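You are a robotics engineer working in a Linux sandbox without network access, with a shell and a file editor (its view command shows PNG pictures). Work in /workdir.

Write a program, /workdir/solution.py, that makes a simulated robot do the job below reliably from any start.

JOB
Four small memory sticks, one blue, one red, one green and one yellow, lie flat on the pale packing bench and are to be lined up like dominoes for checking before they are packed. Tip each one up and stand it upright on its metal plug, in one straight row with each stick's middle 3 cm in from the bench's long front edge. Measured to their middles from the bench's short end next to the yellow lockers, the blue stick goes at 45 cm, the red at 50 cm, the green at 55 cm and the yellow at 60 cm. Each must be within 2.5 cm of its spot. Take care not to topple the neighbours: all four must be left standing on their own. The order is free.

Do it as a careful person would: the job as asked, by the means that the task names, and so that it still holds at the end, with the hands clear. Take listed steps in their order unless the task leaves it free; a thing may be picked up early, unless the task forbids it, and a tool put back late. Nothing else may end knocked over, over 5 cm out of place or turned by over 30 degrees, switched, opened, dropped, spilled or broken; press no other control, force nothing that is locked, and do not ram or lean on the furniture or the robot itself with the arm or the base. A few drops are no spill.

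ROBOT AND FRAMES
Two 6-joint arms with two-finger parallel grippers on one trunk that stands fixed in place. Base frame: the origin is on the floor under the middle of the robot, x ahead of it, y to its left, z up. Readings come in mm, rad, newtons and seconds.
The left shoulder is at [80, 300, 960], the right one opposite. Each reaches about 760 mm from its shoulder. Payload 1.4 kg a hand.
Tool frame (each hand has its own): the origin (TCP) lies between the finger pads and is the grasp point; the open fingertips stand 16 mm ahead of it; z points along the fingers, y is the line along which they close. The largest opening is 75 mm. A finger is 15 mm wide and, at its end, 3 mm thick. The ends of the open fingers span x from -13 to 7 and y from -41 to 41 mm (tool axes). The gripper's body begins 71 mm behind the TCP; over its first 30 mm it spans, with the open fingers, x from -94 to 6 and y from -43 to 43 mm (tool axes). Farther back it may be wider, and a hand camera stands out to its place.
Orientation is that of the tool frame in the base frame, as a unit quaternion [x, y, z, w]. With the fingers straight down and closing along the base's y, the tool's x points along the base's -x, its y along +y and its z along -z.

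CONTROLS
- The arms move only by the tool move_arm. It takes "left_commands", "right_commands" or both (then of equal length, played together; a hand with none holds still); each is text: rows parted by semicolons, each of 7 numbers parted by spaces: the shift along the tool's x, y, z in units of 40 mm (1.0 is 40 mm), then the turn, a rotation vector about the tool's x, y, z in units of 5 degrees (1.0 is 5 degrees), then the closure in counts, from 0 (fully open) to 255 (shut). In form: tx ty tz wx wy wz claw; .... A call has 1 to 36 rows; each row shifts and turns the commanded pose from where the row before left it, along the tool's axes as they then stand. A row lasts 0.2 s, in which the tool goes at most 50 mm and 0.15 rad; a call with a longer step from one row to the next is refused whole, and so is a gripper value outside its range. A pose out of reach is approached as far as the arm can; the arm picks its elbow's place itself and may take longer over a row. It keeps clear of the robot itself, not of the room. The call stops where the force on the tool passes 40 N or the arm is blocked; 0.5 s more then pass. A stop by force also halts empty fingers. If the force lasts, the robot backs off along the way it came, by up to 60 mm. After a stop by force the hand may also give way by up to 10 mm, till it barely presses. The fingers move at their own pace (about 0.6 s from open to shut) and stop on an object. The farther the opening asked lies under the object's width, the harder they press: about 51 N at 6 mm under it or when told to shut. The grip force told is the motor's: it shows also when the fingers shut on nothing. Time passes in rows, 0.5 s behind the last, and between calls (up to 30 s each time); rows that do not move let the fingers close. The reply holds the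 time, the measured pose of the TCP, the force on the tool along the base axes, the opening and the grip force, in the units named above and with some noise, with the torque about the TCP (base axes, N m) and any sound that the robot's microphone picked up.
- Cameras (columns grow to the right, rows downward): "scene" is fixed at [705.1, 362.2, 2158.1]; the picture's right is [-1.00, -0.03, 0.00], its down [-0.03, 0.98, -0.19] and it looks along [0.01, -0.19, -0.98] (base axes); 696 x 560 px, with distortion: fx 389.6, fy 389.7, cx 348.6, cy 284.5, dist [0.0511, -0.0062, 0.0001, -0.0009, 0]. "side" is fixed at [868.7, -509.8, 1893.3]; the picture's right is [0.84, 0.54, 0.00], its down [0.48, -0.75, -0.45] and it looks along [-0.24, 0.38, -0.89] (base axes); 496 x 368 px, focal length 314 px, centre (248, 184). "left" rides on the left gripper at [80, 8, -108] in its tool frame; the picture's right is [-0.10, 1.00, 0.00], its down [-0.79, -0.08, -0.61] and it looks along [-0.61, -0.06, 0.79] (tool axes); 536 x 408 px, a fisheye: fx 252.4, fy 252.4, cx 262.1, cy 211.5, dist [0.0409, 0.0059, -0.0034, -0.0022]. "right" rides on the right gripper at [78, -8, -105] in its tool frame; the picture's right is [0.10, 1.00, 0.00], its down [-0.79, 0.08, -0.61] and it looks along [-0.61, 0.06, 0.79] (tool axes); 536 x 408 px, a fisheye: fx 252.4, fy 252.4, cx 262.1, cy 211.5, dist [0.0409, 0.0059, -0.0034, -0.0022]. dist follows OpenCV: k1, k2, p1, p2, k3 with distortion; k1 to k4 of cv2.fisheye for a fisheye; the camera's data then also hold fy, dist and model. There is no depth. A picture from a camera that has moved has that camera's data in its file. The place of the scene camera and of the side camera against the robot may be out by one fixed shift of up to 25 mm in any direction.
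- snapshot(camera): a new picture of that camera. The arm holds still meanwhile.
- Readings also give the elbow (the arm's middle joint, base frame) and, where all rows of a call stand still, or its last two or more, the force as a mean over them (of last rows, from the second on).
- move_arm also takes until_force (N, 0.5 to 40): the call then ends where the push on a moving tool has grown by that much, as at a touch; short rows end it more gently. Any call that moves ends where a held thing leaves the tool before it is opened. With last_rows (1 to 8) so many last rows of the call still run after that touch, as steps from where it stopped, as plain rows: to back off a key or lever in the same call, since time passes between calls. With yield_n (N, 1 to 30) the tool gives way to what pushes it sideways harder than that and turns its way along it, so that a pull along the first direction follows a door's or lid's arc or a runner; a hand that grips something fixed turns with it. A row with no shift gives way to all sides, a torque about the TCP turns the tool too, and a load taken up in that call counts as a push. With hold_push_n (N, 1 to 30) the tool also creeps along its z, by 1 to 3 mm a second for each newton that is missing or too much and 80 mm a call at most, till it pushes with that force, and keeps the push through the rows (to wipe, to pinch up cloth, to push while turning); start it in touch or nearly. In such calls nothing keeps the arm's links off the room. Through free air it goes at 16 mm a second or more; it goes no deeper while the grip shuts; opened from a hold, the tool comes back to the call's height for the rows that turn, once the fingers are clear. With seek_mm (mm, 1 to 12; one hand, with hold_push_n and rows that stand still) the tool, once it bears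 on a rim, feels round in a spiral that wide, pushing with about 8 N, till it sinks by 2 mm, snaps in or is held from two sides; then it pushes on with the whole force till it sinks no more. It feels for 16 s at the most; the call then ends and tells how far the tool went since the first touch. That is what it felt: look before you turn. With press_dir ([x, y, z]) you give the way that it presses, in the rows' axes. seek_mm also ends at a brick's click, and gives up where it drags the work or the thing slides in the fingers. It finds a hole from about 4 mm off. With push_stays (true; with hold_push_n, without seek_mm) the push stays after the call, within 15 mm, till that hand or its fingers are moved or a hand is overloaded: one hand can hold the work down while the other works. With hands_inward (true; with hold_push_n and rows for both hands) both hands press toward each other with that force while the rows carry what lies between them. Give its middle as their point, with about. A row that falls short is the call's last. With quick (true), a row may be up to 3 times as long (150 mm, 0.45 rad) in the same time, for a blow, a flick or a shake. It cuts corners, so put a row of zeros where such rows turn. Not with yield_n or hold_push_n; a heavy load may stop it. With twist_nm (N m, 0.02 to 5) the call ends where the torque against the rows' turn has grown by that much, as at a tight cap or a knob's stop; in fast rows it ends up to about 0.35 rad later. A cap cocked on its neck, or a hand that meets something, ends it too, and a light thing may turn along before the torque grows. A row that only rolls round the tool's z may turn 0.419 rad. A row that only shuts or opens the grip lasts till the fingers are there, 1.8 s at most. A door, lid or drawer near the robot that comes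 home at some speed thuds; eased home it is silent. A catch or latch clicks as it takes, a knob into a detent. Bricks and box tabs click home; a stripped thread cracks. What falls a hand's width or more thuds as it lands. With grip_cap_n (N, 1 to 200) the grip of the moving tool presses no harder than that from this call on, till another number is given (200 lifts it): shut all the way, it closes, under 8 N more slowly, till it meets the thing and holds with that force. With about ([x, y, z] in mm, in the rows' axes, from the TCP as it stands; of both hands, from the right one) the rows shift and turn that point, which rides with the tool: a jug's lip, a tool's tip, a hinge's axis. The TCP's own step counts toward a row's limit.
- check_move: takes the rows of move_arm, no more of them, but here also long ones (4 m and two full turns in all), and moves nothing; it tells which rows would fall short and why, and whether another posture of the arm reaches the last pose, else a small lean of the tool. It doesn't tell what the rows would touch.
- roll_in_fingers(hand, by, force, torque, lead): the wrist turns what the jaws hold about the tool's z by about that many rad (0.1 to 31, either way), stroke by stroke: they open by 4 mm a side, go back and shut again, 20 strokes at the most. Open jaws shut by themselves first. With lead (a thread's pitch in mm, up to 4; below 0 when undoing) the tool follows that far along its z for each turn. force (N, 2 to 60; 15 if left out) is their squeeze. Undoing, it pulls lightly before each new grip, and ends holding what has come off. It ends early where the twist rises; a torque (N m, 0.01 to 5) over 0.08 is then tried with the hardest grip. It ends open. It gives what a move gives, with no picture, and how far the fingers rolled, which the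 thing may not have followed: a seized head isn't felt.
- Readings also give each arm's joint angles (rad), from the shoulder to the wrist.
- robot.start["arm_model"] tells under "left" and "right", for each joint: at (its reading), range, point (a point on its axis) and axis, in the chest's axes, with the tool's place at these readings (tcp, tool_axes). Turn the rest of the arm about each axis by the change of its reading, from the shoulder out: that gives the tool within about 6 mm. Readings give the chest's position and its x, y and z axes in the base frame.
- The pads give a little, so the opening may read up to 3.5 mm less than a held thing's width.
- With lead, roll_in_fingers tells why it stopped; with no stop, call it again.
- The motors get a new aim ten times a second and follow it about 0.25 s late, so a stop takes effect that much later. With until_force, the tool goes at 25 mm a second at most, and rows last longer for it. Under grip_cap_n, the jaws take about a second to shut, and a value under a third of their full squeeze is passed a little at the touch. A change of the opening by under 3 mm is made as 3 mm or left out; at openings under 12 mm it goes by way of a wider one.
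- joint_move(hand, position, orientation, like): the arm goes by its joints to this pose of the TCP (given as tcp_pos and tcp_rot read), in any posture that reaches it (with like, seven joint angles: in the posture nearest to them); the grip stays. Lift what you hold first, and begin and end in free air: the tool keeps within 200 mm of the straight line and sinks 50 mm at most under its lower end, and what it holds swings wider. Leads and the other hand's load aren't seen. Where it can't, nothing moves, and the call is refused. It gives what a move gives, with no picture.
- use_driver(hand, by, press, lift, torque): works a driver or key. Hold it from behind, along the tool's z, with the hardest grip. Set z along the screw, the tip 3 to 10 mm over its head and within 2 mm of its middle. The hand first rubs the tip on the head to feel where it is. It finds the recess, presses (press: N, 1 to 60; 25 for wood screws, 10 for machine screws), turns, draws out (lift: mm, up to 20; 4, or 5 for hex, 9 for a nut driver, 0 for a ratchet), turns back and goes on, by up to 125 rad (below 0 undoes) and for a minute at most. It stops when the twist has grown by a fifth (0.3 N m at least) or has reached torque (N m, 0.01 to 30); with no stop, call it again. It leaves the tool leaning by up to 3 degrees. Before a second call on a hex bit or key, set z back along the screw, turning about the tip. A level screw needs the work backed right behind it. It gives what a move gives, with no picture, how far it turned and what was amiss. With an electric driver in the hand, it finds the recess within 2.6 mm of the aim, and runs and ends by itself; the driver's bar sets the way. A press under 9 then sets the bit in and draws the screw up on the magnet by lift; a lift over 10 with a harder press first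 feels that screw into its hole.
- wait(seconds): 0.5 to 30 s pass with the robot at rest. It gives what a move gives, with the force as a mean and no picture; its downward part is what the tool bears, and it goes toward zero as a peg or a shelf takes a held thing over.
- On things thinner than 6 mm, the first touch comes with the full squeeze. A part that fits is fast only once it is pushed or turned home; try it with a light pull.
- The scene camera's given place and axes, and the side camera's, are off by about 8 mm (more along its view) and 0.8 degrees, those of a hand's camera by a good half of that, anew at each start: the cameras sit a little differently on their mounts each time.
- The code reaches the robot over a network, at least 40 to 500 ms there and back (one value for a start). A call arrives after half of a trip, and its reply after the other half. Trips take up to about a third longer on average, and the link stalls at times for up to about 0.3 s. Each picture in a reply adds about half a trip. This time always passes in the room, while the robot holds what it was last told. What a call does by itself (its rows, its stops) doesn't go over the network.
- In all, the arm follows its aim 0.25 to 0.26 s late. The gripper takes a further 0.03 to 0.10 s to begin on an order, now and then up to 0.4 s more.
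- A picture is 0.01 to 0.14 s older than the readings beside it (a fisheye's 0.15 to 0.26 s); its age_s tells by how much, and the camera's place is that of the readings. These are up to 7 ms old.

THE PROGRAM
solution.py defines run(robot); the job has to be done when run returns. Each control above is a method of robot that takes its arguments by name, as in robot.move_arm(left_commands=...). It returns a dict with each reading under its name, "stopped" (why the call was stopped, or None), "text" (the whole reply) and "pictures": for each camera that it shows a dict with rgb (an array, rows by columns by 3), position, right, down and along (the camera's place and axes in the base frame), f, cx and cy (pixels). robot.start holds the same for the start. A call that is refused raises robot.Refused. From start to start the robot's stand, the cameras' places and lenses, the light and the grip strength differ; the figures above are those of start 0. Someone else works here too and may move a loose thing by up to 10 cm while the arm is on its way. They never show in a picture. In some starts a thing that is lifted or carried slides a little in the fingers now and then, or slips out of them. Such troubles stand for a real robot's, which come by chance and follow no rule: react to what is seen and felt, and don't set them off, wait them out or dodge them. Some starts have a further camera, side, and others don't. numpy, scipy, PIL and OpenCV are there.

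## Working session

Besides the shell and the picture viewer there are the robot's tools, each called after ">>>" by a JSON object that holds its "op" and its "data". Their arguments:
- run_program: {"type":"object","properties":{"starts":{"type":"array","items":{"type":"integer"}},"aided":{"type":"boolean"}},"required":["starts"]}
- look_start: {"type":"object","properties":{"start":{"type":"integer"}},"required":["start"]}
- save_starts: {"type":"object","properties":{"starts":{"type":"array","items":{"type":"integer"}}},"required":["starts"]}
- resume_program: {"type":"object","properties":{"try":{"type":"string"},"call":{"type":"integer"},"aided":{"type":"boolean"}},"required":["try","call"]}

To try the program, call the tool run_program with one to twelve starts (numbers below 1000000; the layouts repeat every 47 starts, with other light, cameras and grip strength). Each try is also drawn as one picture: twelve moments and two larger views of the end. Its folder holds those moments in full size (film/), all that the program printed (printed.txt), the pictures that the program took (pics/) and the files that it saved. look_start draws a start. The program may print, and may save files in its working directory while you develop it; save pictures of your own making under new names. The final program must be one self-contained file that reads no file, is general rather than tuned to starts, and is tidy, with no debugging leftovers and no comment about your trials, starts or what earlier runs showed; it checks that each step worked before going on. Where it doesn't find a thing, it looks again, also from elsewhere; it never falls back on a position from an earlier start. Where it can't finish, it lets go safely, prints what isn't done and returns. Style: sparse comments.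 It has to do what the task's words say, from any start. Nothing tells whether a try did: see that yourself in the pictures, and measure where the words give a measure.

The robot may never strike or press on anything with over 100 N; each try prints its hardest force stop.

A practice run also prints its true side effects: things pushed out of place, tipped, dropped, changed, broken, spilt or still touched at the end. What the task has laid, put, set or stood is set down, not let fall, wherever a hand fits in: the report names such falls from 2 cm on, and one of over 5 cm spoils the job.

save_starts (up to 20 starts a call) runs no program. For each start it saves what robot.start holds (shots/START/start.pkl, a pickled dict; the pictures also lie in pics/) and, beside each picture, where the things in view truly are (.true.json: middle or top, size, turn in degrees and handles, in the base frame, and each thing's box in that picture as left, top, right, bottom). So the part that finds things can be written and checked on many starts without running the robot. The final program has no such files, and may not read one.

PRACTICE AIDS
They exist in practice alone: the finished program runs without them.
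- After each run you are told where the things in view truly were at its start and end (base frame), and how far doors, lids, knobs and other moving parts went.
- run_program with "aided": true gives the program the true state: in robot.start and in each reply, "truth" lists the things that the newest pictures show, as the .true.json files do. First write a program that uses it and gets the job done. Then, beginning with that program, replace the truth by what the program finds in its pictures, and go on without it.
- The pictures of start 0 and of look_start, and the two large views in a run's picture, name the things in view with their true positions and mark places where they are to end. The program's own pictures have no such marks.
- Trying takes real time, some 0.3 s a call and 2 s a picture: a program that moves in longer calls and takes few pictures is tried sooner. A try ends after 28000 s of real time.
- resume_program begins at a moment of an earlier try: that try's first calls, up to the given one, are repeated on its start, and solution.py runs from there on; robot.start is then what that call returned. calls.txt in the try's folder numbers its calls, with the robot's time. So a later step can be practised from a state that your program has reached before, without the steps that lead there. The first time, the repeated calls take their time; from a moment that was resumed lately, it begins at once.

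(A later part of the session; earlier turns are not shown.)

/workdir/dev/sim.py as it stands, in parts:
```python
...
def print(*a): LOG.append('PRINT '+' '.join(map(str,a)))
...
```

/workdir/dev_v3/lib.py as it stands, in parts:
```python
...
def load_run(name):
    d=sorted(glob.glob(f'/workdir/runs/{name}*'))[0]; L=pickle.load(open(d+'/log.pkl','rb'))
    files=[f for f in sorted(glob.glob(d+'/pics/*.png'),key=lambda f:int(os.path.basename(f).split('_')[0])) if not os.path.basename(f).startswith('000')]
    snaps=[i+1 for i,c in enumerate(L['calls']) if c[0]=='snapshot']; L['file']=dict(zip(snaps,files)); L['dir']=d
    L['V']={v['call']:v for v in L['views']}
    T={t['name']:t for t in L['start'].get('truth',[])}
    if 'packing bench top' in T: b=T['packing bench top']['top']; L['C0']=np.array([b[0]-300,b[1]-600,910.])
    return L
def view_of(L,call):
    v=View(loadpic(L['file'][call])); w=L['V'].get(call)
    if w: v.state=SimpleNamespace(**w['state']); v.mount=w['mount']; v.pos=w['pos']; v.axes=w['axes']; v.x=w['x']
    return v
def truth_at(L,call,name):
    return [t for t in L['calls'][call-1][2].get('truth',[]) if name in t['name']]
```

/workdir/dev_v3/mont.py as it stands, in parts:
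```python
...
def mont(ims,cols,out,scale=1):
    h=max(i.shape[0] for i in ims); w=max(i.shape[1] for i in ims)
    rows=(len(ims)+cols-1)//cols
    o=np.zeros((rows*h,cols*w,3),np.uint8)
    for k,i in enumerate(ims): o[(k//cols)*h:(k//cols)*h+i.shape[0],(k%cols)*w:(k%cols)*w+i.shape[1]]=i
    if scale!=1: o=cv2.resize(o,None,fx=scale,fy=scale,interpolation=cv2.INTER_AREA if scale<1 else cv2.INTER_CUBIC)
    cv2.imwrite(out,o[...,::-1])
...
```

```bash
cd /workdir/dev; awk '$1>=181 && $1<=200' ../runs/015_start36/notes.txt | cut -c1-170; python - <<'E'
from lib import *
L=load_run('015_start36')
for c in sorted(L['V']):
    if 130<c<200:
        t=[x for x in truth_at(L,c,'red memory')]
        if t: print(c,L['V'][c]['state']['name'],np.array(t[0]['centre'])-L['C0'],t[0]['yaw'],t[0]['tilt'],t[0]['size'],'w',L['calls'][c-1][2].get('right_gripper_width'))
for c in range(150,186):
    r=L['calls'][c-1][2]; print(c,L['calls'][c-1][0],r.get('left_gripper_width'),r.get('right_gripper_width'),r.get('left_force'),r.get('right_force'),r.get('right_tcp_pos'))
mont([cv2.resize(view_of(L,c).rgb[60:290,140:400],None,fx=1.5,fy=1.5,interpolation=cv2.INTER_CUBIC) for c in sorted(L['V']) if 145<c<192],4,'../m1.png')
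E
```

```text
181   look left rims [True, True] moved [ 0.1  0.  -0.1]
181   red near: (array([ 0.5,  1.6, -0.2]), array([ 0.5, -0.2, -0.4]), 71, 0.89) [0.89, 0.89]
181   grasp off [0.7 2.  6.5]
182   width 8.2 held [10.5 -0.  19.3]
184    right go [ 21.4 274.4  69.1] miss [1.1 1.  0.3] [ 0.1 -0.1 -0.2] tries -1
184 == red ['red', 'blue']
185    moving [ 1.  -1.2  1.4]
187   look left rims [True, True] moved [ 0.1  0.  -0. ]
187   red near: (array([-0.1, -2.5,  0.7]), array([ 1.9, -0.3,  0.3]), 94, 0.96) [0.96, 0.96]
187   held [-20.3  -5.6   0. ] width 8.2
187   travel right way 0 needed 15
188    right go [-39.  200.7 105.8] miss [1.  0.7 0.8] [-0.  -0.1  0.2] tries -1
188   travel left way 2 needed 14
189    left go [ 39.8 500.6  67. ] miss [ 0.4  0.6 -1.2] [-0.1 -0.  -0.1] tries -1
190   look left rims [True, False] moved [-0. -0. -0.]
190   red near: (array([-0. ,  0.3,  0.6]), array([ 0.8, -0.3,  0.2]), 93, 0.94) [0.94, 0.94]
190   held [-20.2  -5.9   0. ] width 8.0
194    left go [ 25.3 500.1  59.3] miss [ 1.2  0.1 -0.9] [-0.1 -0.1  0.1] tries 2
195   look left rims [True, False] moved [ 0. -0. -0.]
195   red near: (array([ 0.2, -0.3,  0.5]), array([ 0.7, -0.3,  0.2]), 92, 0.93) [0.93, 0.93]
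195   held [-20.5  -5.6   0. ] width 8.0
195   travel right way 0 needed 15
196    right go [-60.8 384.1 101.6] miss [-0.8 -0.9 -3.4] [-0.4  0.4 -0.1] tries -1
197   look right rims [True, False] moved [-0.2 -0.2 -0.1]
197   red near: (array([-1.5, -0.4,  0.7]), array([ 0. ,  0.1, -0.2]), 53, 0.91) [0.91, 0.91, 0.91, 0.91, 0.91, 0.91]
197   tilt [-0.1  0.1  0.1] at [ 31.  500.    6.9]
198    left go [ 25.7 500.7  55.8] miss [ 0.4  0.6 -1.5] [-0.2 -0.3  0.1] tries -1
198    down [ 31.4 500.6  35.3] behind -1.5 [-0.7 -0.7  1.7]
199    left go [ 25.6 499.9  52.7] miss [ 0.3 -0.2 -2.5] [ 0.   0.1 -0.1] tries -1
199    down [ 31.3 499.8  32.2] behind -2.5 [-3.2  1.8 -0.2]
200    left go [ 26.3 500.7  53.1] miss [ 1.   0.6 -0.1] [-0.  -0.   0.1] tries -1
200    down [ 32.  500.6  32.7] behind -0.1 [ 1.9 -1.4 -0.4]
135 right [ 54. 149.   4.] 110.0 90 [18.0, 9.0, 52.0] w None
137 right [ 54. 149.   4.] 110.0 90 [18.0, 9.0, 52.0] w None
139 right [ 54. 149.   4.] 110.0 90 [18.0, 9.0, 52.0] w None
147 right [ 57. 278.  33.] 138.0 63 [18.0, 9.0, 52.0] w None
149 left [ 57. 279.  33.] 138.0 63 [18.0, 9.0, 52.0] w None
151 left [ 57. 279.  33.] 138.0 63 [18.0, 9.0, 52.0] w None
155 left [ 59. 276.  32.] 138.0 63 [18.0, 9.0, 52.0] w None
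162 right [ 54. 314.  36.] 139.0 50 [18.0, 9.0, 52.0] w None
164 left [ 54. 315.  37.] 139.0 50 [18.0, 9.0, 52.0] w None
166 left [ 54. 315.  37.] 139.0 50 [18.0, 9.0, 52.0] w None
171 left [ 57. 312.  36.] 138.0 50 [18.0, 9.0, 52.0] w None
176 left [ 59. 309.  35.] 137.0 50 [18.0, 9.0, 52.0] w None
181 left [ 60. 307.  34.] 137.0 50 [18.0, 9.0, 52.0] w None
187 left [ 58. 305.  34.] 137.0 50 [18.0, 9.0, 52.0] w None
190 left [ 43. 486.  41.] 180.0 0 [18.0, 9.0, 52.0] w None
195 left [ 28. 486.  33.] 180.0 0 [18.0, 9.0, 52.0] w None
197 right [ 28. 486.  33.] 180.0 0 [18.0, 9.0, 52.0] w None
150 move_arm 32.0 17.0 [-5.8, 2.7, 0.7] [-0.1, -0.4, 1.0] [531.9, -79.3, 944.4]
151 snapshot None None None None None
152 move_arm 32.0 17.0 [-10.4, 5.2, 0.8] [-0.9, -1.5, 0.9] [532.9, -80.4, 944.1]
153 move_arm 32.0 17.0 [-9.6, 4.6, -0.6] [-0.7, -2.4, 1.4] [533.0, -80.6, 943.9]
154 move_arm 32.0 17.0 [1.1, -0.3, 1.7] [-0.8, -0.4, 1.8] [533.5, -81.2, 943.9]
155 snapshot None None None None None
156 move_arm 11.2 17.2 [-3.7, 0.2, 0.6] [0.4, -0.1, 0.8] [532.5, -82.0, 940.3]
157 wait 11.1 17.2 [-4.0, 1.4, 1.3] [0.4, -0.5, 0.6] [532.7, -82.5, 939.9]
158 move_arm 32.0 17.2 [2.2, -0.8, 2.3] [-0.6, -1.7, 2.3] [532.5, -82.4, 939.9]
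159 move_arm 32.0 17.2 [8.5, -3.0, 0.1] [-0.8, -0.9, 1.3] [531.9, -81.1, 940.5]
160 move_arm 32.0 17.0 [5.5, -1.6, 3.2] [-1.0, 0.2, 1.4] [531.7, -80.8, 940.3]
161 move_arm 32.0 17.0 [3.4, -0.4, 2.2] [-5.9, -2.7, -0.1] [532.9, -39.2, 944.3]
162 snapshot None None None None None
163 move_arm 32.0 17.0 [-6.0, 1.0, -0.3] [-3.0, -2.0, 0.1] [533.0, -38.9, 944.6]
164 snapshot None None None None None
165 move_arm 32.0 17.0 [-7.1, 1.7, -1.9] [-3.6, -2.0, -0.4] [533.1, -38.8, 944.7]
166 snapshot None None None None None
167 move_arm 32.0 17.0 [-9.5, 4.0, -1.2] [1.8, -0.2, 1.9] [534.5, -40.3, 944.5]
168 move_arm 32.0 17.0 [-3.9, 1.8, 0.9] [-0.2, -0.4, 1.6] [534.8, -41.0, 944.3]
169 move_arm 32.0 17.0 [-0.9, 1.9, 2.8] [-0.5, -0.8, 1.6] [535.1, -41.3, 944.1]
170 move_arm 32.0 17.0 [-2.2, 1.9, 1.3] [-0.5, 0.6, 1.1] [535.1, -41.3, 944.0]
171 snapshot None None None None None
172 move_arm 32.0 17.0 [-9.3, 3.4, -0.8] [-0.3, -2.0, 0.8] [535.6, -42.1, 943.6]
173 move_arm 32.0 17.0 [-13.1, 6.0, -2.5] [0.1, -1.3, 1.2] [536.5, -43.4, 943.4]
174 move_arm 32.0 17.0 [3.6, 0.7, 0.3] [0.0, -1.0, 1.0] [536.7, -43.7, 943.2]
175 move_arm 32.0 17.0 [-1.6, 1.2, 0.8] [-0.5, -1.1, 0.7] [536.8, -43.9, 943.3]
176 snapshot None None None None None
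177 move_arm 32.0 17.0 [-8.2, 3.1, -0.1] [0.0, -1.3, 0.1] [537.4, -44.9, 942.9]
178 move_arm 32.0 17.0 [-1.3, 2.5, 1.0] [-0.3, -2.1, 1.3] [537.5, -45.1, 942.8]
179 move_arm 32.0 17.0 [-7.0, 3.7, 1.2] [-0.7, -1.7, 0.1] [537.7, -45.3, 942.7]
180 move_arm 32.0 17.0 [0.8, 1.5, 3.0] [-0.7, -2.0, -0.3] [538.0, -45.6, 942.4]
181 snapshot None None None None None
182 move_arm 8.2 17.0 [-0.3, 2.7, 3.1] [-0.3, -1.5, 0.2] [538.0, -45.1, 942.7]
183 move_arm 8.2 42.0 [-0.2, 1.1, 2.1] [0.1, 0.4, -0.1] [537.3, -41.9, 944.4]
184 move_arm 8.2 42.0 [0.1, 1.1, 1.8] [3.7, 2.0, 0.1] [508.4, -78.2, 971.7]
185 snapshot None None None None None
```

View /workdir/m1.png

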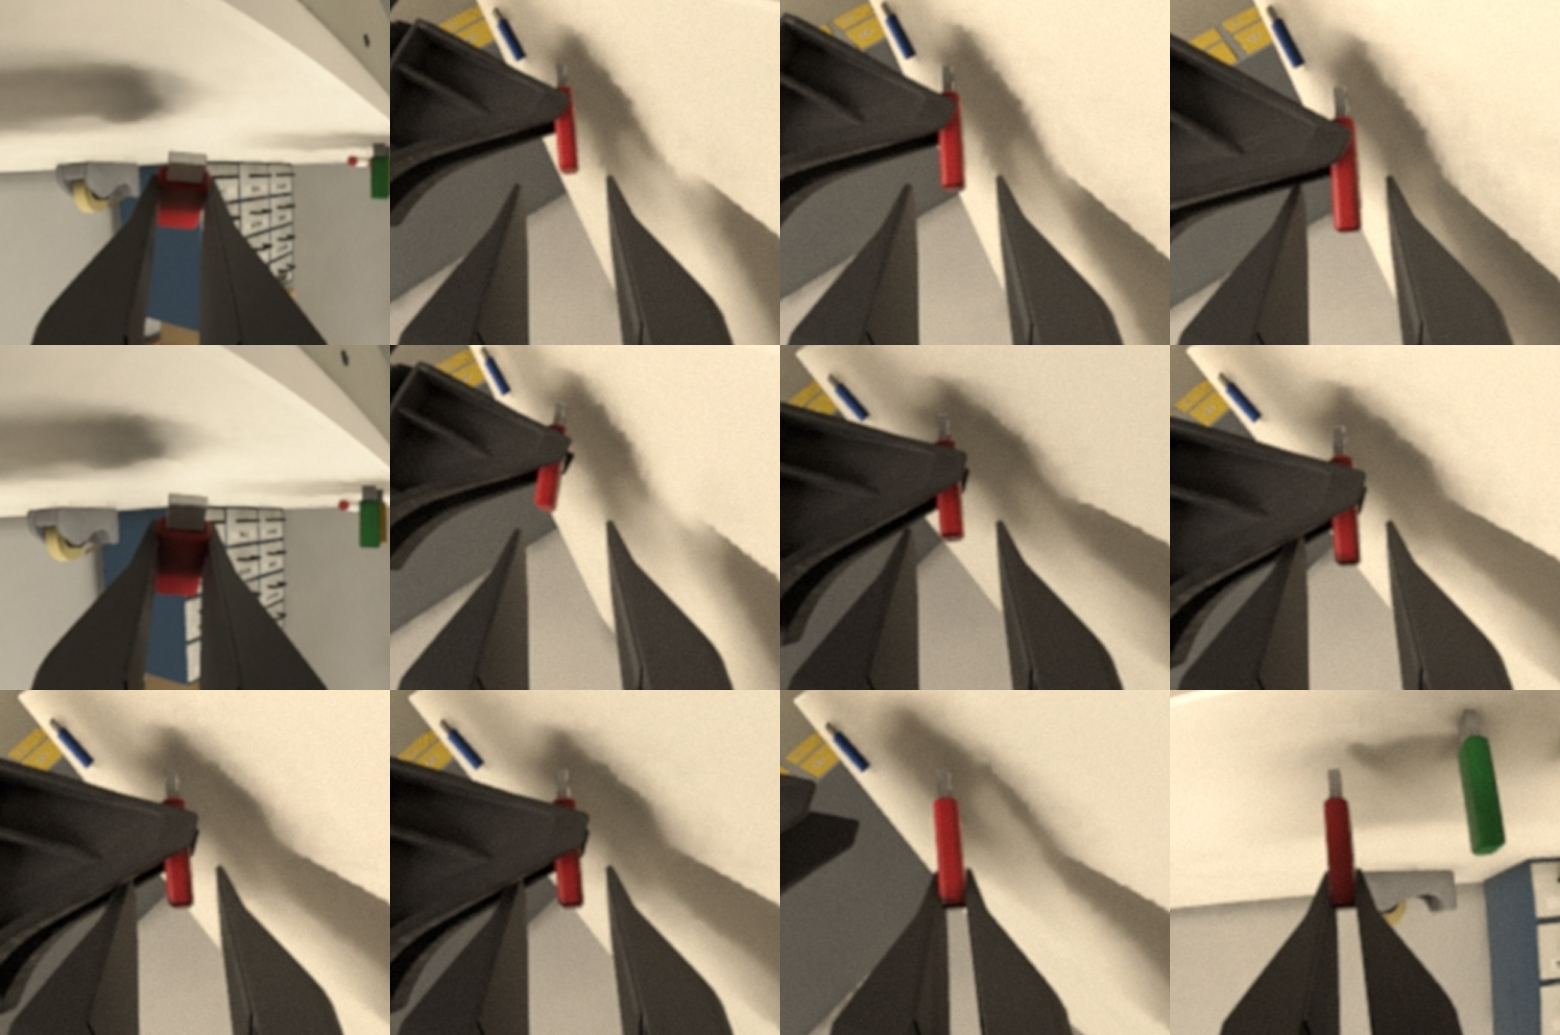

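```bash
cd /workdir/dev; wc -l *.py; cat job.py
```

```text
   157 arm.py
    60 dbg.py
    98 est.py
   567 job.py
    75 kin.py
    40 lib.py
    10 mont.py
     1 plan_tail.py
     7 plans.py
    18 r1.py
    27 r2.py
    21 r3.py
    12 r4.py
    40 r5.py
    14 r6.py
    10 show.py
    17 show2.py
   155 sim.py
    14 t1.py
    39 t10.py
    22 t11.py
    13 t12.py
    20 t13.py
    35 t14.py
    15 t15.py
    18 t16.py
    20 t17.py
     9 t18.py
     5 t19.py
    15 t2.py
    25 t20.py
    20 t21.py
     8 t22.py
    14 t23.py
    14 t24.py
    24 t25.py
    41 t26.py
    18 t27.py
    15 t28.py
    20 t29.py
    16 t3.py
    14 t30.py
    33 t31.py
    14 t4.py
    36 t5.py
    20 t6.py
    31 t7.py
    29 t8.py
    20 t9.py
   420 vis.py
    18 x1.py
    37 x2.py
    31 x3.py
    42 x_base.py
  2514 total


SPOTS = {"yellow": 600.0, "green": 550.0, "red": 500.0, "blue": 450.0}
INSET = 30.0
TOLERANCE = 15.0
MEETING_PLACES = (60, 290, 38), (60, 330, 38), (60, 310, 55), (50, 360, 42), (65, 260, 42)
PATIENCE = 40
FOOT = BODY[0] / 2 + PLUG[0]
LENGTH = BODY[0] + PLUG[0]


def hand_balls(pose, opening, held=None):
    """Middles and radii of balls that stand for fingers, gripper, wrist, camera and a held stick."""
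    balls = [[x, side * (opening / 2 + out * (3 + back / 4)), 16 - back, 0]
             for back in (0, 7, 14, 22, 32, 44, 58, 72, 87) for x in np.linspace(7, -1 - back, 2 + back // 10)
             for side in (-1, 1) for out in (0, 1)]
    balls += [[x, y, z, 8] for x in np.linspace(-86, -2, 6) for y in (-35, -12, 12, 35) for z in (-79, -93)]
    balls += [[-44, 0, z, r] for z, r in ((-115, 38), (-140, 40), (-166, 50), (-200, 50))]
    balls += [[x, 0, -108, r] for x, r in ((20, 12), (40, 12), (60, 12), (80, 20))]
    if held is not None:
        balls += [[*corner, 0] for corner in held[0] + STICK_CORNERS @ held[1].T]
    balls = np.array(balls, float)
    return pose[0] + balls[:, :3] @ pose[1].T, balls[:, 3]


def over(x, y, z, heading, pitch):
    return np.array([x, y, z], float), tool_axes(heading, pitch)


def lying_grip(rest, side, pitch):
    """The tool in a lying stick's axes, coming from the plug's side (0) or so many quarter turns further round."""
    tip = [(13, 0), (PLUG[0] / 2, 3), (-8, 0), (PLUG[0] / 2, -3)][side]
    R = tool_axes(180 + 90 * side, pitch)
    return rest.T @ ([*tip, 2 if rest is ON_EDGE and side % 2 == 0 else -3.5] - R @ FINGERTIP), rest.T @ R


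def face_grip():
    """The tool in a stick's axes when it takes the stick by its broad faces, from the side of the tail."""
    z = np.array([np.cos(np.radians(50)), np.sin(np.radians(50)), 0])
    R = np.column_stack([np.cross([0, 0, -1], z), [0, 0, -1], z])
    return np.array([-1, 5, 0]) - R @ FINGERTIP, R


def width_in(grip):
    return np.abs(grip[1][:, 1]) @ [LENGTH, *BODY[1:]]


def holds_with(arm, grip):
    return arm.colour and angle_between(arm.held[1].T, grip[1]) < 0.8


def rest_of(stick):
    return (UPRIGHT, ON_EDGE, FLAT)[np.abs(stick[1][2]).argmax()]


def snapped(axes, onto):
    """These axes, turned just so far that one of them runs along onto."""
    way = axes[:, np.abs(onto @ axes).argmax()]
    return rot(np.cross(way, onto * np.sign(way @ onto))) @ axes


def squared(held):
    """The held pose once the pads have centred the stick and turned it flat against them."""
    middle, axes = held[0] + held[1][:, 0] * PLUG[0] / 2, snapped(held[1], np.array([0, 1, 0]))
    return middle * [1, 0, 1] - axes[:, 0] * PLUG[0] / 2, axes


def in_work_area(point):
    return -10 < point[0] < 300 and -10 < point[1] < 740


def yaw_of(stick):
    return np.degrees(np.arctan2(stick[1][1, 0], stick[1][0, 0])) % 360


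class Job:
    def __init__(self, robot):
        self.robot = robot
        self.left, self.right = Arm(robot, "left"), Arm(robot, "right")
        self.bench_known = False
        self.sticks, self.last_seen = {}, {}
        self.failed_meeting, self.failed_picks = None, []

    # Seeing

    def look(self, arm, doubt=20):
        view = arm.snapshot()
        view.calibration = arm.calibration
        arm.calibration.use_room(view)
        if self.bench_known:
            before = view.pos  #D
            view.rims = [arm.calibration.use_rim(view, k, -doubt, doubt, least=40 if doubt <= 20 else 110) for k in (0, 1)]
            note(f"  look {arm.name} rims", view.rims, "moved", view.pos - before)  #D
        keep(view)  #D
        return view

    def spot_resting(self, view, colours):
        """Note the sticks that rest on the bench in this view; they also tell the bench's height."""
        found = {}
        for colour in colours:
            fits = [fit for rest in ((FLAT, ON_EDGE, UPRIGHT) if self.bench_known else (FLAT,))
                    for fit in resting_sticks(view, colour, rest, self.bench_known, self.sticks.get(colour))
                    if fit["centre"][1] < view.pos[1] + 350 and (not self.bench_known or in_work_area(fit["centre"]))]
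            if fits:
                fit = max(fits, key=lambda fit: fit["share"] - 5 * fit["badness"])
                rest = rest_of((fit["centre"], fit["axes"]))
                doubt = 0.5 + 1.5 * np.sqrt(rest[2] @ fit["cov"][:3, :3] @ rest[2])
                found[colour] = within(view.pose, (fit["centre"], fit["axes"])), rest_height(rest), doubt
                keep_fit(view, fit)  #D
        for colour, (local, height, doubt) in found.items():
            view.calibration.use_point(view, colour, local[0], UP, height, doubt)
        for colour, (local, _, _) in found.items():
            (centre, axes), known = ride(view.pose, local), self.sticks.get(colour)
            if known is None or np.linalg.norm(local[0]) < 200 or np.linalg.norm(centre - known[0]) > 20:
                self.sticks[colour] = centre, snapped(axes, UP)
            note(f"  {colour} rests", np.abs(axes[2]).argmax(), centre, "yaw %.1f" % yaw_of((centre, axes)))  #D
        return found

    def spot_near(self, view, colour, expected, *doubts, **search):
        fit = find_near(view, colour, expected, *doubts, **search)
        note(f"  {colour} near:", fit and (expected[1].T @ (fit["centre"] - expected[0]), np.degrees(rotvec(expected[1].T @ fit["axes"])), fit["count"], round(float(fit["share"]), 2)), [f and round(float(f["share"]), 2) for f in view.tried])  #D
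        keep_fit(view, fit or dict(centre=expected[0], axes=expected[1]), (colour, expected, doubts, search))  #D
        return fit and (fit["centre"], fit["axes"])

    # Moving

    def gaps(self, points, ignore=None):
        """How far each point is from the bench and the sticks on it."""
        outside = [points * [-1, -1, 1]]
        outside += [np.abs((points - centre) @ axes - [PLUG[0] / 2, 0, 0]) - [LENGTH / 2, *BODY[1:] / 2]
                    for colour, (centre, axes) in self.sticks.items() if colour != ignore]
        outside = np.array(outside)
        return (np.linalg.norm(np.maximum(outside, 0), axis=2) + np.minimum(outside.max(2), 0)).min(0)

    def clearance(self, pose, opening, ignore=None, held=None):
        at, radius = hand_balls(pose, opening, held)
        return (self.gaps(at, ignore) - radius).min()

    def hands_apart(self, arm, pose):
        other = self.other(arm)
        (a, ra), (b, rb) = hand_balls(pose, arm.span, arm.held), hand_balls(other.pose, other.span, other.held)
        return (cdist(a, b) - ra[:, None] - rb).min()

    def route(self, arm, goal, close=None):
        """Go to the goal by the lowest way that keeps clear."""
        def gap(pose):
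            return min(self.clearance(pose, arm.span, held=arm.held), self.hands_apart(arm, pose) - 5)

        start = arm.pose
        needed = min(15, gap(start) - 2, max(gap(goal) - 2, 1))
        ways = [[goal], [(start[0], goal[1]), goal], [(goal[0], start[1]), goal]]
        ways += [[move(start, by), move(goal, by), goal] for by in (15, 35, 70, 120) for move in (raised, backed)]
        for way in ways:
            if all(gap(pose) >= needed for a, b in zip([start] + way, way) for pose in between(a, b, 15)) and arm.reaches(*way, room=0):
                note(f"  travel {arm.name} way", [way is w for w in ways].index(True), "needed %.0f" % needed)  #D
                return arm.go(*way, close=close)
        raise Trouble(f"the {arm.name} hand has no clear way")

    def travel(self, arm, goal, close=None):
        """The same, after an idle hand has made room."""
        other = self.other(arm)
        needed = min(35, self.hands_apart(arm, arm.pose) - 2)
        if not other.colour and any(self.hands_apart(arm, pose) < needed for pose in between(arm.pose, goal, 15)):
            if other is self.left:
                self.route(other, other.nearest(over(-30, max(arm.pose[0][1], goal[0][1]) + 190, 120, -20, 40)))
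            else:
                self.route(other, other.nearest(over(10, min(arm.pose[0][1], goal[0][1]) - 190, 120, 20, 50)))
        self.route(arm, goal, close)

    def hover(self, arm, *place):
        goal = arm.nearest(over(*place))
        if np.linalg.norm(goal[0] - arm.pose[0]) > 8 or angle_between(goal[1], arm.pose[1]) > 0.05:
            self.travel(arm, goal)

    def touch_down(self, arm):
        """Lower what the hand holds in small steps until the bench stops it."""
        start, heights = arm.pose, [arm.pose[0][2]]
        for depth in range(2, 30, 2):
            arm.go(raised(start, -depth))
            heights.append(arm.pose[0][2])
            note("   down", ride(arm.pose, arm.held)[0], "behind %.1f" % (heights[-1] - heights[0] + depth), arm.state.force)  #D
            if len(heights) > 3 and heights[-1] - (heights[0] - depth) > 4.5 and heights[-3] - heights[-1] < 1.3:
                arm.go(raised(arm.pose, -1))
                return
        raise Trouble(f"the {arm.colour} stick did not meet the bench")

    def close_on(self, arm, colour, stick):
        held = squared(within(arm.pose, stick))
        size = width_in((held[0], held[1].T))
        width = arm.grip(0)
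        note("  width", width, "held", held[0])  #D
        if abs(width + 1.2 - size) > 3:
            raise Trouble(f"the {arm.name} hand's grip on the {colour} stick failed")
        arm.colour, arm.held = colour, held
        self.sticks.pop(colour, None)

    def let_go(self, arm, opening, back):
        arm.grip(opening)
        arm.colour = arm.held = None
        arm.go(backed(arm.pose, back), step=10)

    # The steps

    def find_bench(self):
        """Find the bench's corner beside the sticks with the right hand's camera, and confirm it from nearer by."""
        arm, home = self.right, self.right.state.p
        for aside, pitch in ((60, 55), (200, 55), (-80, 55), (130, 45), (0, 45), (300, 50)):
            arm.calibration, self.bench_known, self.sticks = Calibration(), False, {}
            arm.go((home + [30, aside, 0], tool_axes(0, pitch)))
            view = self.look(arm)
            arm.calibration.use_fingertips(view)
            if len(self.spot_resting(view, SPOTS)) < 2:
                continue
            nearest = np.min([centre for centre, _ in self.sticks.values()], 0)
            if not all(arm.calibration.use_rim(view, k, nearest[k] - 250, nearest[k] - 15) for k in (0, 1)):
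                continue
            self.bench_known, self.sticks = True, {}
            self.spot_resting(view, SPOTS)
            arm.go(arm.nearest(over(30, 170, 95, 10, 55)))
            view = self.look(arm)
            arm.calibration.use_fingertips(view)
            if self.spot_resting(view, SPOTS) and all(view.rims):
                return
        raise Lost("the bench's corner and the sticks were not found")

    def survey(self):
        """Find the bench and the sticks, and learn how each arm's readings are off."""
        for arm in (self.right, self.left):
            p, R = arm.pose
            arm.go((p + 100 * UP, R), (p + 185 * UP, tool_axes(0, 60)))
        self.find_bench()
        self.right.go(self.right.nearest(over(-20, 80, 110, 0, 55)))
        arm, rims_seen = self.left, 0
        arm.calibration.start_from(self.right.calibration)
        for place in ((0, 560, 160, 0, 55), (10, 350, 130, -55, 45), (30, 520, 70, 0, 42), (-20, 480, 110, -20, 55), (0, 620, 110, 10, 50)):
            self.hover(arm, *place)
            view = self.look(arm, doubt=80 if rims_seen < 2 else 20)
            arm.calibration.use_fingertips(view)
            if place[1] < 400:
                known = dict(self.sticks)
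                self.spot_resting(view, SPOTS)
                self.sticks.update(known)
            rims_seen += view.rims[0]
            if rims_seen == 3:
                return
        raise Lost("the left hand's camera does not find the bench's front edge")

    def search(self, colour):
        """Look for a lying stick, first where it was last seen."""
        places = [(self.right, over(x, y, 110, heading, 55)) for x, y, heading in ((20, 230, 10), (20, 80, 0), (20, 370, 30), (110, 150, 10))]
        places += [(self.left, over(x, y, 120, heading, 55)) for x, y, heading in ((20, 480, -10), (20, 630, 0), (40, 380, -45), (110, 560, 0))]
        last = self.last_seen.get(colour, places[0][1][0])
        for arm, pose in sorted(places, key=lambda place: np.linalg.norm(place[1][0] + [40, 0, 0] - last)):
            self.travel(arm, arm.nearest(pose))
            if colour in self.spot_resting(self.look(arm), self.unplaced()):
                return
        raise Lost(f"the {colour} stick is nowhere to be seen")

    def other(self, arm):
        return self.left if arm is self.right else self.right

    def has_room(self, arm, colour, stick, grip, play):
        """Whether the hand can come to this grip on a stick, work its fingers there, and leave."""
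        pose = ride(stick, grip)
        poses = raised(pose, 2), raised(pose, 22), backed(pose, 25), backed(pose, 50)
        return (pose[1][0, 2] > 0.08 and arm.reaches(*poses, room=0.05)
                and min(self.clearance(pose, width_in(grip) + wider, colour) for pose in poses for wider in (0, play)) > 1.5)

    def grips_for(self, arm, colour, stick, sides):
        """Grips on a lying stick that have room, leave it in sight, and have not failed again and again."""
        stick = np.array([*stick[0][:2], rest_height(stick[1])]), stick[1]
        for side, pitch in itertools.product(sides, (58, 54, 50, 46, 42)):
            grip = lying_grip(rest_of(stick), side, pitch)
            eyes = [ride(backed(ride(stick, grip), back), (CAMERA, FLAT))[0] for back in (0, 50)]
            if (sum(hand is arm and failed == colour and angle_between(axes, grip[1]) < 0.5 for hand, failed, axes in self.failed_picks) < 3
                    and all(self.gaps(np.linspace(eye, stick[0] + 4 * UP, 40), colour).min() > 3 for eye in eyes)
                    and self.has_room(arm, colour, stick, grip, 23)):
                yield grip

    def pick(self, arm, colour, grip):
        """Take a lying stick; False if it no longer lies as it did."""
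        stick = self.sticks[colour]
        self.failed_picks.append((arm, colour, grip[1]))
        arm.opening = min(WIDEST, width_in(grip) + 24)
        self.travel(arm, backed(ride(stick, grip), 50))
        for height in (14, 0, 0, 0, None):
            view, before = self.look(arm), stick
            if not self.spot_resting(view, [colour]) and (height == 14 or not shows_at(view, colour, stick[0])):
                self.last_seen[colour] = self.sticks.pop(colour)[0]
                arm.go(backed(arm.pose, 30))
                return False
            stick = self.sticks[colour]
            if np.linalg.norm(stick[0] - before[0]) > (20 if height == 14 else 9) or angle_between(stick[1], before[1]) > 0.2:
                self.spot_resting(view, [other for other in self.unplaced() if other != colour])
                arm.go(backed(arm.pose, 30))
                return False
            off = ride(stick, grip)[0] - arm.pose[0]
            note("  grasp off", off @ stick[1])  #D
            if height is None or np.linalg.norm(off[:2]) < 3 and abs(off[2]) < 1.8:
                break
            arm.go(raised(ride(stick, grip), height), close=2, step=10)
        self.close_on(arm, colour, stick)
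        self.failed_picks = []
        arm.go(raised(arm.pose, 22), step=10)
        return True

    def better_lay(self, colour):
        """Arm, grip and pose with which to lay a stick down anew for the right hand. One on its narrow side is leant over."""
        rest = rest_of(self.sticks[colour])
        grips = [(arm, grip) for arm in (self.right, self.left) for grip in self.grips_for(arm, colour, self.sticks[colour], (0, 2, 1, 3))]
        others = [centre for other, (centre, _) in self.sticks.items() if other != colour]
        places = [place for y in (330, 280, 380, 230, 180, 130) for place in ((75, y), (55, y))
                  if all(np.linalg.norm(place - centre[:2]) > 60 for centre in others)]
        headings = [yawed(np.radians(215 + turn)) for turn in sorted(range(-180, 180, 15), key=abs)]
        for leans in ((0.6, -0.6), (0,)) if rest is ON_EDGE else ((0,),):
            for heading, place, (arm, grip), lean in itertools.product(headings, places, grips, leans):
                axes = heading @ rest @ rot([lean, 0, 0])
                target = np.array([*place, rest_height(axes)]), axes
                if ((not lean or width_in(grip) < BODY[1]) and self.has_room(arm, colour, target, grip, 13)
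                        and any(self.grips_for(self.right, colour, (target[0], heading), range(4)))):
                    note("  relay", arm.name, grip[1][:, 2], target[0], yaw_of(target), target[1][2])  #D
                    return arm, grip, target
        raise Lost(f"the {colour} stick cannot be taken where it lies")

    def take_lying(self, colour):
        """Pick a stick up for the hand-over, or else first lay it better for that."""
        stick = self.sticks[colour]
        grip = rest_of(stick) is FLAT and next(self.grips_for(self.right, colour, stick, [0]), None)
        if grip:
            self.pick(self.right, colour, grip)
            return
        arm, grip, target = self.better_lay(colour)
        if self.pick(arm, colour, grip):
            self.travel(arm, holder(raised(target, 18), arm.held))
            self.put_down(arm)

    def put_down(self, arm):
        """Set what the hand holds on the bench below it."""
        colour = arm.colour
        arm.go(raised(arm.pose, 7 - self.clearance(arm.pose, arm.span, held=arm.held)), step=8)
        self.touch_down(arm)
        self.last_seen[colour] = ride(arm.pose, arm.held)[0]
        self.let_go(arm, arm.state.width + 14, 50)

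    def check_hold(self):
        """See how the stick sits in the left hand now, and how far it has slid."""
        arm, before = self.left, self.left.held
        view = self.look(arm)
        seen = self.spot_near(view, arm.colour, ride(arm.pose, arm.held), 6, (0.01, 0.01, 0.01))
        if arm.state.width < 4:
            raise Trouble(f"the {arm.colour} stick has left the left hand")
        if seen:
            arm.held = squared(within(arm.pose, (seen[0], ride(arm.pose, before)[1])))
        note("  held", within(ride(arm.pose, arm.held), arm.pose)[0], "width", arm.state.width)  #D
        return np.linalg.norm(arm.held[0] - before[0])

    def meeting_pose(self):
        """A low pose for the stick in which both hands reach it with room to spare."""
        def ease(stick):
            giver, taker = holder(stick, self.right.held), ride(stick, face_grip())
            gap = min(self.clearance(giver, 40, held=self.right.held), self.clearance(taker, 31), self.clearance(backed(taker, 45), 31))
            if gap < 8:
                return gap - 100
            return min(gap, 60 * min(self.right.reading_for(giver)[1], self.left.reading_for(taker)[1]), 20) - stick[0][2] / 5

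        choices = [(np.array([x, y, z]), yawed(np.pi + np.radians(heading)) @ rot([0, np.radians(dip), 0]) @ rot([np.radians(roll), 0, 0]))
                   for (x, y, z), heading, dip, roll in itertools.product(MEETING_PLACES, (45, 55, 65), (4, 16, 28), (-8, -18))
                   if y != self.failed_meeting]
        best = max(choices, key=ease)
        note("  meeting", best[0], best[1][:, 0], "ease %.1f" % ease(best))  #D
        if ease(best) < -best[0][2] / 5:
            raise Trouble("the hands cannot meet")
        return best

    def reach_for(self, colour, stick):
        """Bring the left hand's open fingers round a stick's broad faces; gives the last view and the stick's pose."""
        arm = self.left
        arm.opening = 31
        self.travel(arm, backed(ride(stick, face_grip()), 50))
        for back in (22, 0, 0, 0, None):
            view = self.look(arm)
            if back == 22:
                stick = self.spot_near(view, colour, stick, 8, (0.01, 0.3, 0.01), turns=(0, -0.2, 0.2, -0.4, 0.4))
            else:
                stick = self.spot_near(view, colour, stick, 4, (0.01, 0.05, 0.01))
            if not stick:
                raise Trouble(f"the left hand does not see the {colour} stick")
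            off = within(arm.pose, ride(stick, face_grip()))[0]
            note("  grasp off", off)  #D
            if back is None or abs(off[1]) < 2 and np.linalg.norm(off) < 3.2:
                return view, stick
            arm.go(backed(ride(stick, face_grip()), back), close=2, step=10)

    def hand_over(self):
        giver, taker, colour = self.right, self.left, self.right.colour
        meeting = self.meeting_pose()
        self.failed_meeting = meeting[0][1]
        self.travel(giver, holder(meeting, giver.held), close=3)
        self.look(giver)
        offered = ride(giver.pose, giver.held)
        mishap(self, "meeting", giver)  #D
        view, stick = self.reach_for(colour, offered)
        local = within(view.pose, stick)
        taker.calibration.use_point(view, "other hand", local[0], np.eye(3), offered[0], 2.5)
        self.close_on(taker, colour, ride(view.pose, local))
        self.failed_meeting = None
        self.let_go(giver, 42, 55)

    def take_standing(self, colour):
        centre, axes = self.sticks[colour]
        stick = centre, axes @ rot([np.pi * (axes[0, 1] < 0), 0, 0])
        if not self.has_room(self.left, colour, stick, face_grip(), 22):
            raise Lost(f"the {colour} stick cannot be taken where it stands")
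        self.close_on(self.left, colour, self.reach_for(colour, stick)[1])
        self.left.go(raised(self.left.pose, 16), step=10)

    def stand_up(self):
        arm, colour = self.left, self.left.colour

        def standing(height, inset=INSET):
            return holder((np.array([inset, SPOTS[colour], FOOT + height]), UPRIGHT), arm.held)

        def upright(slide, sideways, inwards):
            slid = self.check_hold()
            self.check_lean()
            stick = ride(arm.pose, arm.held)
            tilt = np.abs(np.degrees(rotvec(stick[1] @ UPRIGHT.T)))
            note("  tilt", np.degrees(rotvec(stick[1] @ UPRIGHT.T)), "at", stick[0] - FOOT * UP)  #D
            return slid < slide and tilt[0] < sideways and tilt[1] < inwards

        self.check_hold()
        mishap(self, "taken", arm)  #D
        if self.gaps(np.array([[INSET, SPOTS[colour], 12]]))[0] < 10:
            raise Lost(f"the {colour} stick's spot is not free")
        self.hover(self.right, -40, min(200, arm.pose[0][1] - 100), 105, 50, 35)
        self.travel(arm, standing(16, INSET + 15))
        self.check_hold()
        mishap(self, "row", arm)  #D
        for _ in range(6):
            arm.go(standing(8), close=1.5, step=8)
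            if not upright(2, 1.5, 3):
                continue
            self.touch_down(arm)
            if upright(3, 2.5, 6):
                break
            arm.go(raised(arm.pose, 10), step=8)
        else:
            raise Trouble(f"the {colour} stick could not be brought upright")
        mishap(self, "release", arm)  #D
        self.sticks[colour] = ride(arm.pose, arm.held)
        self.let_go(arm, 32, 60)
        if not self.check_standing(self.look(arm), colour):
            raise Trouble(f"the {colour} stick did not stay standing")
        self.hover(self.right, 20, 200, 100, 20, 55)
        self.hover(arm, -30, 450, 120, -35, 35)

    def check_lean(self):
        """The left camera sees the held stick edge-on; the right one tells how it leans between the pads."""
        arm = self.left
        stick = ride(arm.pose, arm.held)
        for x, gap, z, heading, pitch in ((-60, 115, 105, 50, 35), (-90, 140, 85, 45, 25)):
            self.hover(self.right, x, SPOTS[arm.colour] - gap, z, heading, pitch)
            seen = self.spot_near(self.look(self.right), arm.colour, stick, 4, (0.01, 0.01, 0.2), turns=(0, -0.25, 0.25, -0.5, 0.5))
            if seen:
                arm.held = arm.held[0], arm.held[1] @ yawed(rotvec(stick[1].T @ seen[1])[2])
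                return

    def check_standing(self, view, colour):
        centre, axes = self.sticks.pop(colour)
        self.last_seen[colour] = centre
        seen = self.spot_near(view, colour, (np.array([*centre[:2], FOOT]), snapped(axes, UP)), 10, (0.1, 0.02, 0.02))
        if not seen or abs(seen[0][2] - FOOT) > 10:
            return False
        local = within(view.pose, seen)
        view.calibration.use_point(view, colour, local[0], UP, FOOT, 1.0)
        self.sticks[colour] = ride(view.pose, local)
        note(f"  {colour} stands", self.sticks[colour][0] - FOOT * UP)  #D
        return True

    def check_row(self):
        standing = [colour for colour in SPOTS if self.placed(colour)]
        if standing:
            self.hover(self.right, 0, 200, 120, 20, 55)
            self.hover(self.left, -50, 525, 110, 0, 45)
            view = self.look(self.left)
            for colour in standing:
                self.check_standing(view, colour)

    def placed(self, colour):
        centre, axes = self.sticks.get(colour, (None, FLAT))
        return axes[2, 0] < -0.9 and np.linalg.norm(centre[:2] - [INSET, SPOTS[colour]]) < TOLERANCE

    def unplaced(self):
        return [colour for colour in SPOTS if not self.placed(colour)]

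    def bring(self, colour):
        """Do the next step towards this stick's standing on its spot."""
        left, right = self.left, self.right
        if holds_with(left, face_grip()):
            self.stand_up()
        elif holds_with(right, lying_grip(FLAT, 0, 50)):
            self.hand_over()
        elif left.colour or right.colour:
            self.put_down(left if left.colour else right)
        elif colour not in self.sticks:
            self.search(colour)
        elif rest_of(self.sticks[colour]) is UPRIGHT:
            self.take_standing(colour)
        else:
            self.take_lying(colour)

    def regroup(self):
        """After a mishap, find out what the hands still hold and free the empty ones."""
        reply = self.robot.wait(seconds=1.0)
        for arm in (self.left, self.right):
            arm.read(reply)
            if arm.colour and arm.state.width < 4:
                self.last_seen[arm.colour] = ride(arm.pose, arm.held)[0]
                arm.colour = arm.held = None
        if self.left.colour and self.right.colour:
            self.let_go(self.right, 42, 55)
        for arm in (self.left, self.right):
            if not arm.colour and arm.pose[0][2] < 80:
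                arm.grip(max(32, arm.opening))
                arm.go(backed(arm.pose, 50), step=12)
        if not self.left.colour and not self.right.colour:
            self.check_row()

    def work(self):
        """Go on step by step; a stick that has cost too much effort is set down and left."""
        effort, shaken, checked = dict.fromkeys([*SPOTS, None], 0), False, False
        while True:
            todo = [colour for colour in self.unplaced() if effort[colour] < PATIENCE]
            arm = self.left if self.left.colour else self.right
            colour = arm.colour or next(iter(todo), None)
            note("==", colour, todo)  #D
            effort[colour] += 1
            if colour is None and checked or effort[colour] > 2 * PATIENCE:
                return
            try:
                if shaken:
                    shaken = False
                    self.regroup()
                elif colour in todo:
                    checked = False
                    self.bring(colour)
                elif colour:
                    self.put_down(arm)
                else:
                    self.check_row()
                    checked = True
            except Trouble as trouble:
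                print(trouble)
                note("TROUBLE", trouble)  #D
                shaken = True
                effort[colour] += 15 if isinstance(trouble, Lost) else 3


def run(robot):
    job = Job(robot)
    try:
        job.survey()
        job.work()
    except Trouble as trouble:
        print(trouble)
    for colour in job.unplaced():
        print(f"Not done: the {colour} stick does not stand on its spot.")
```

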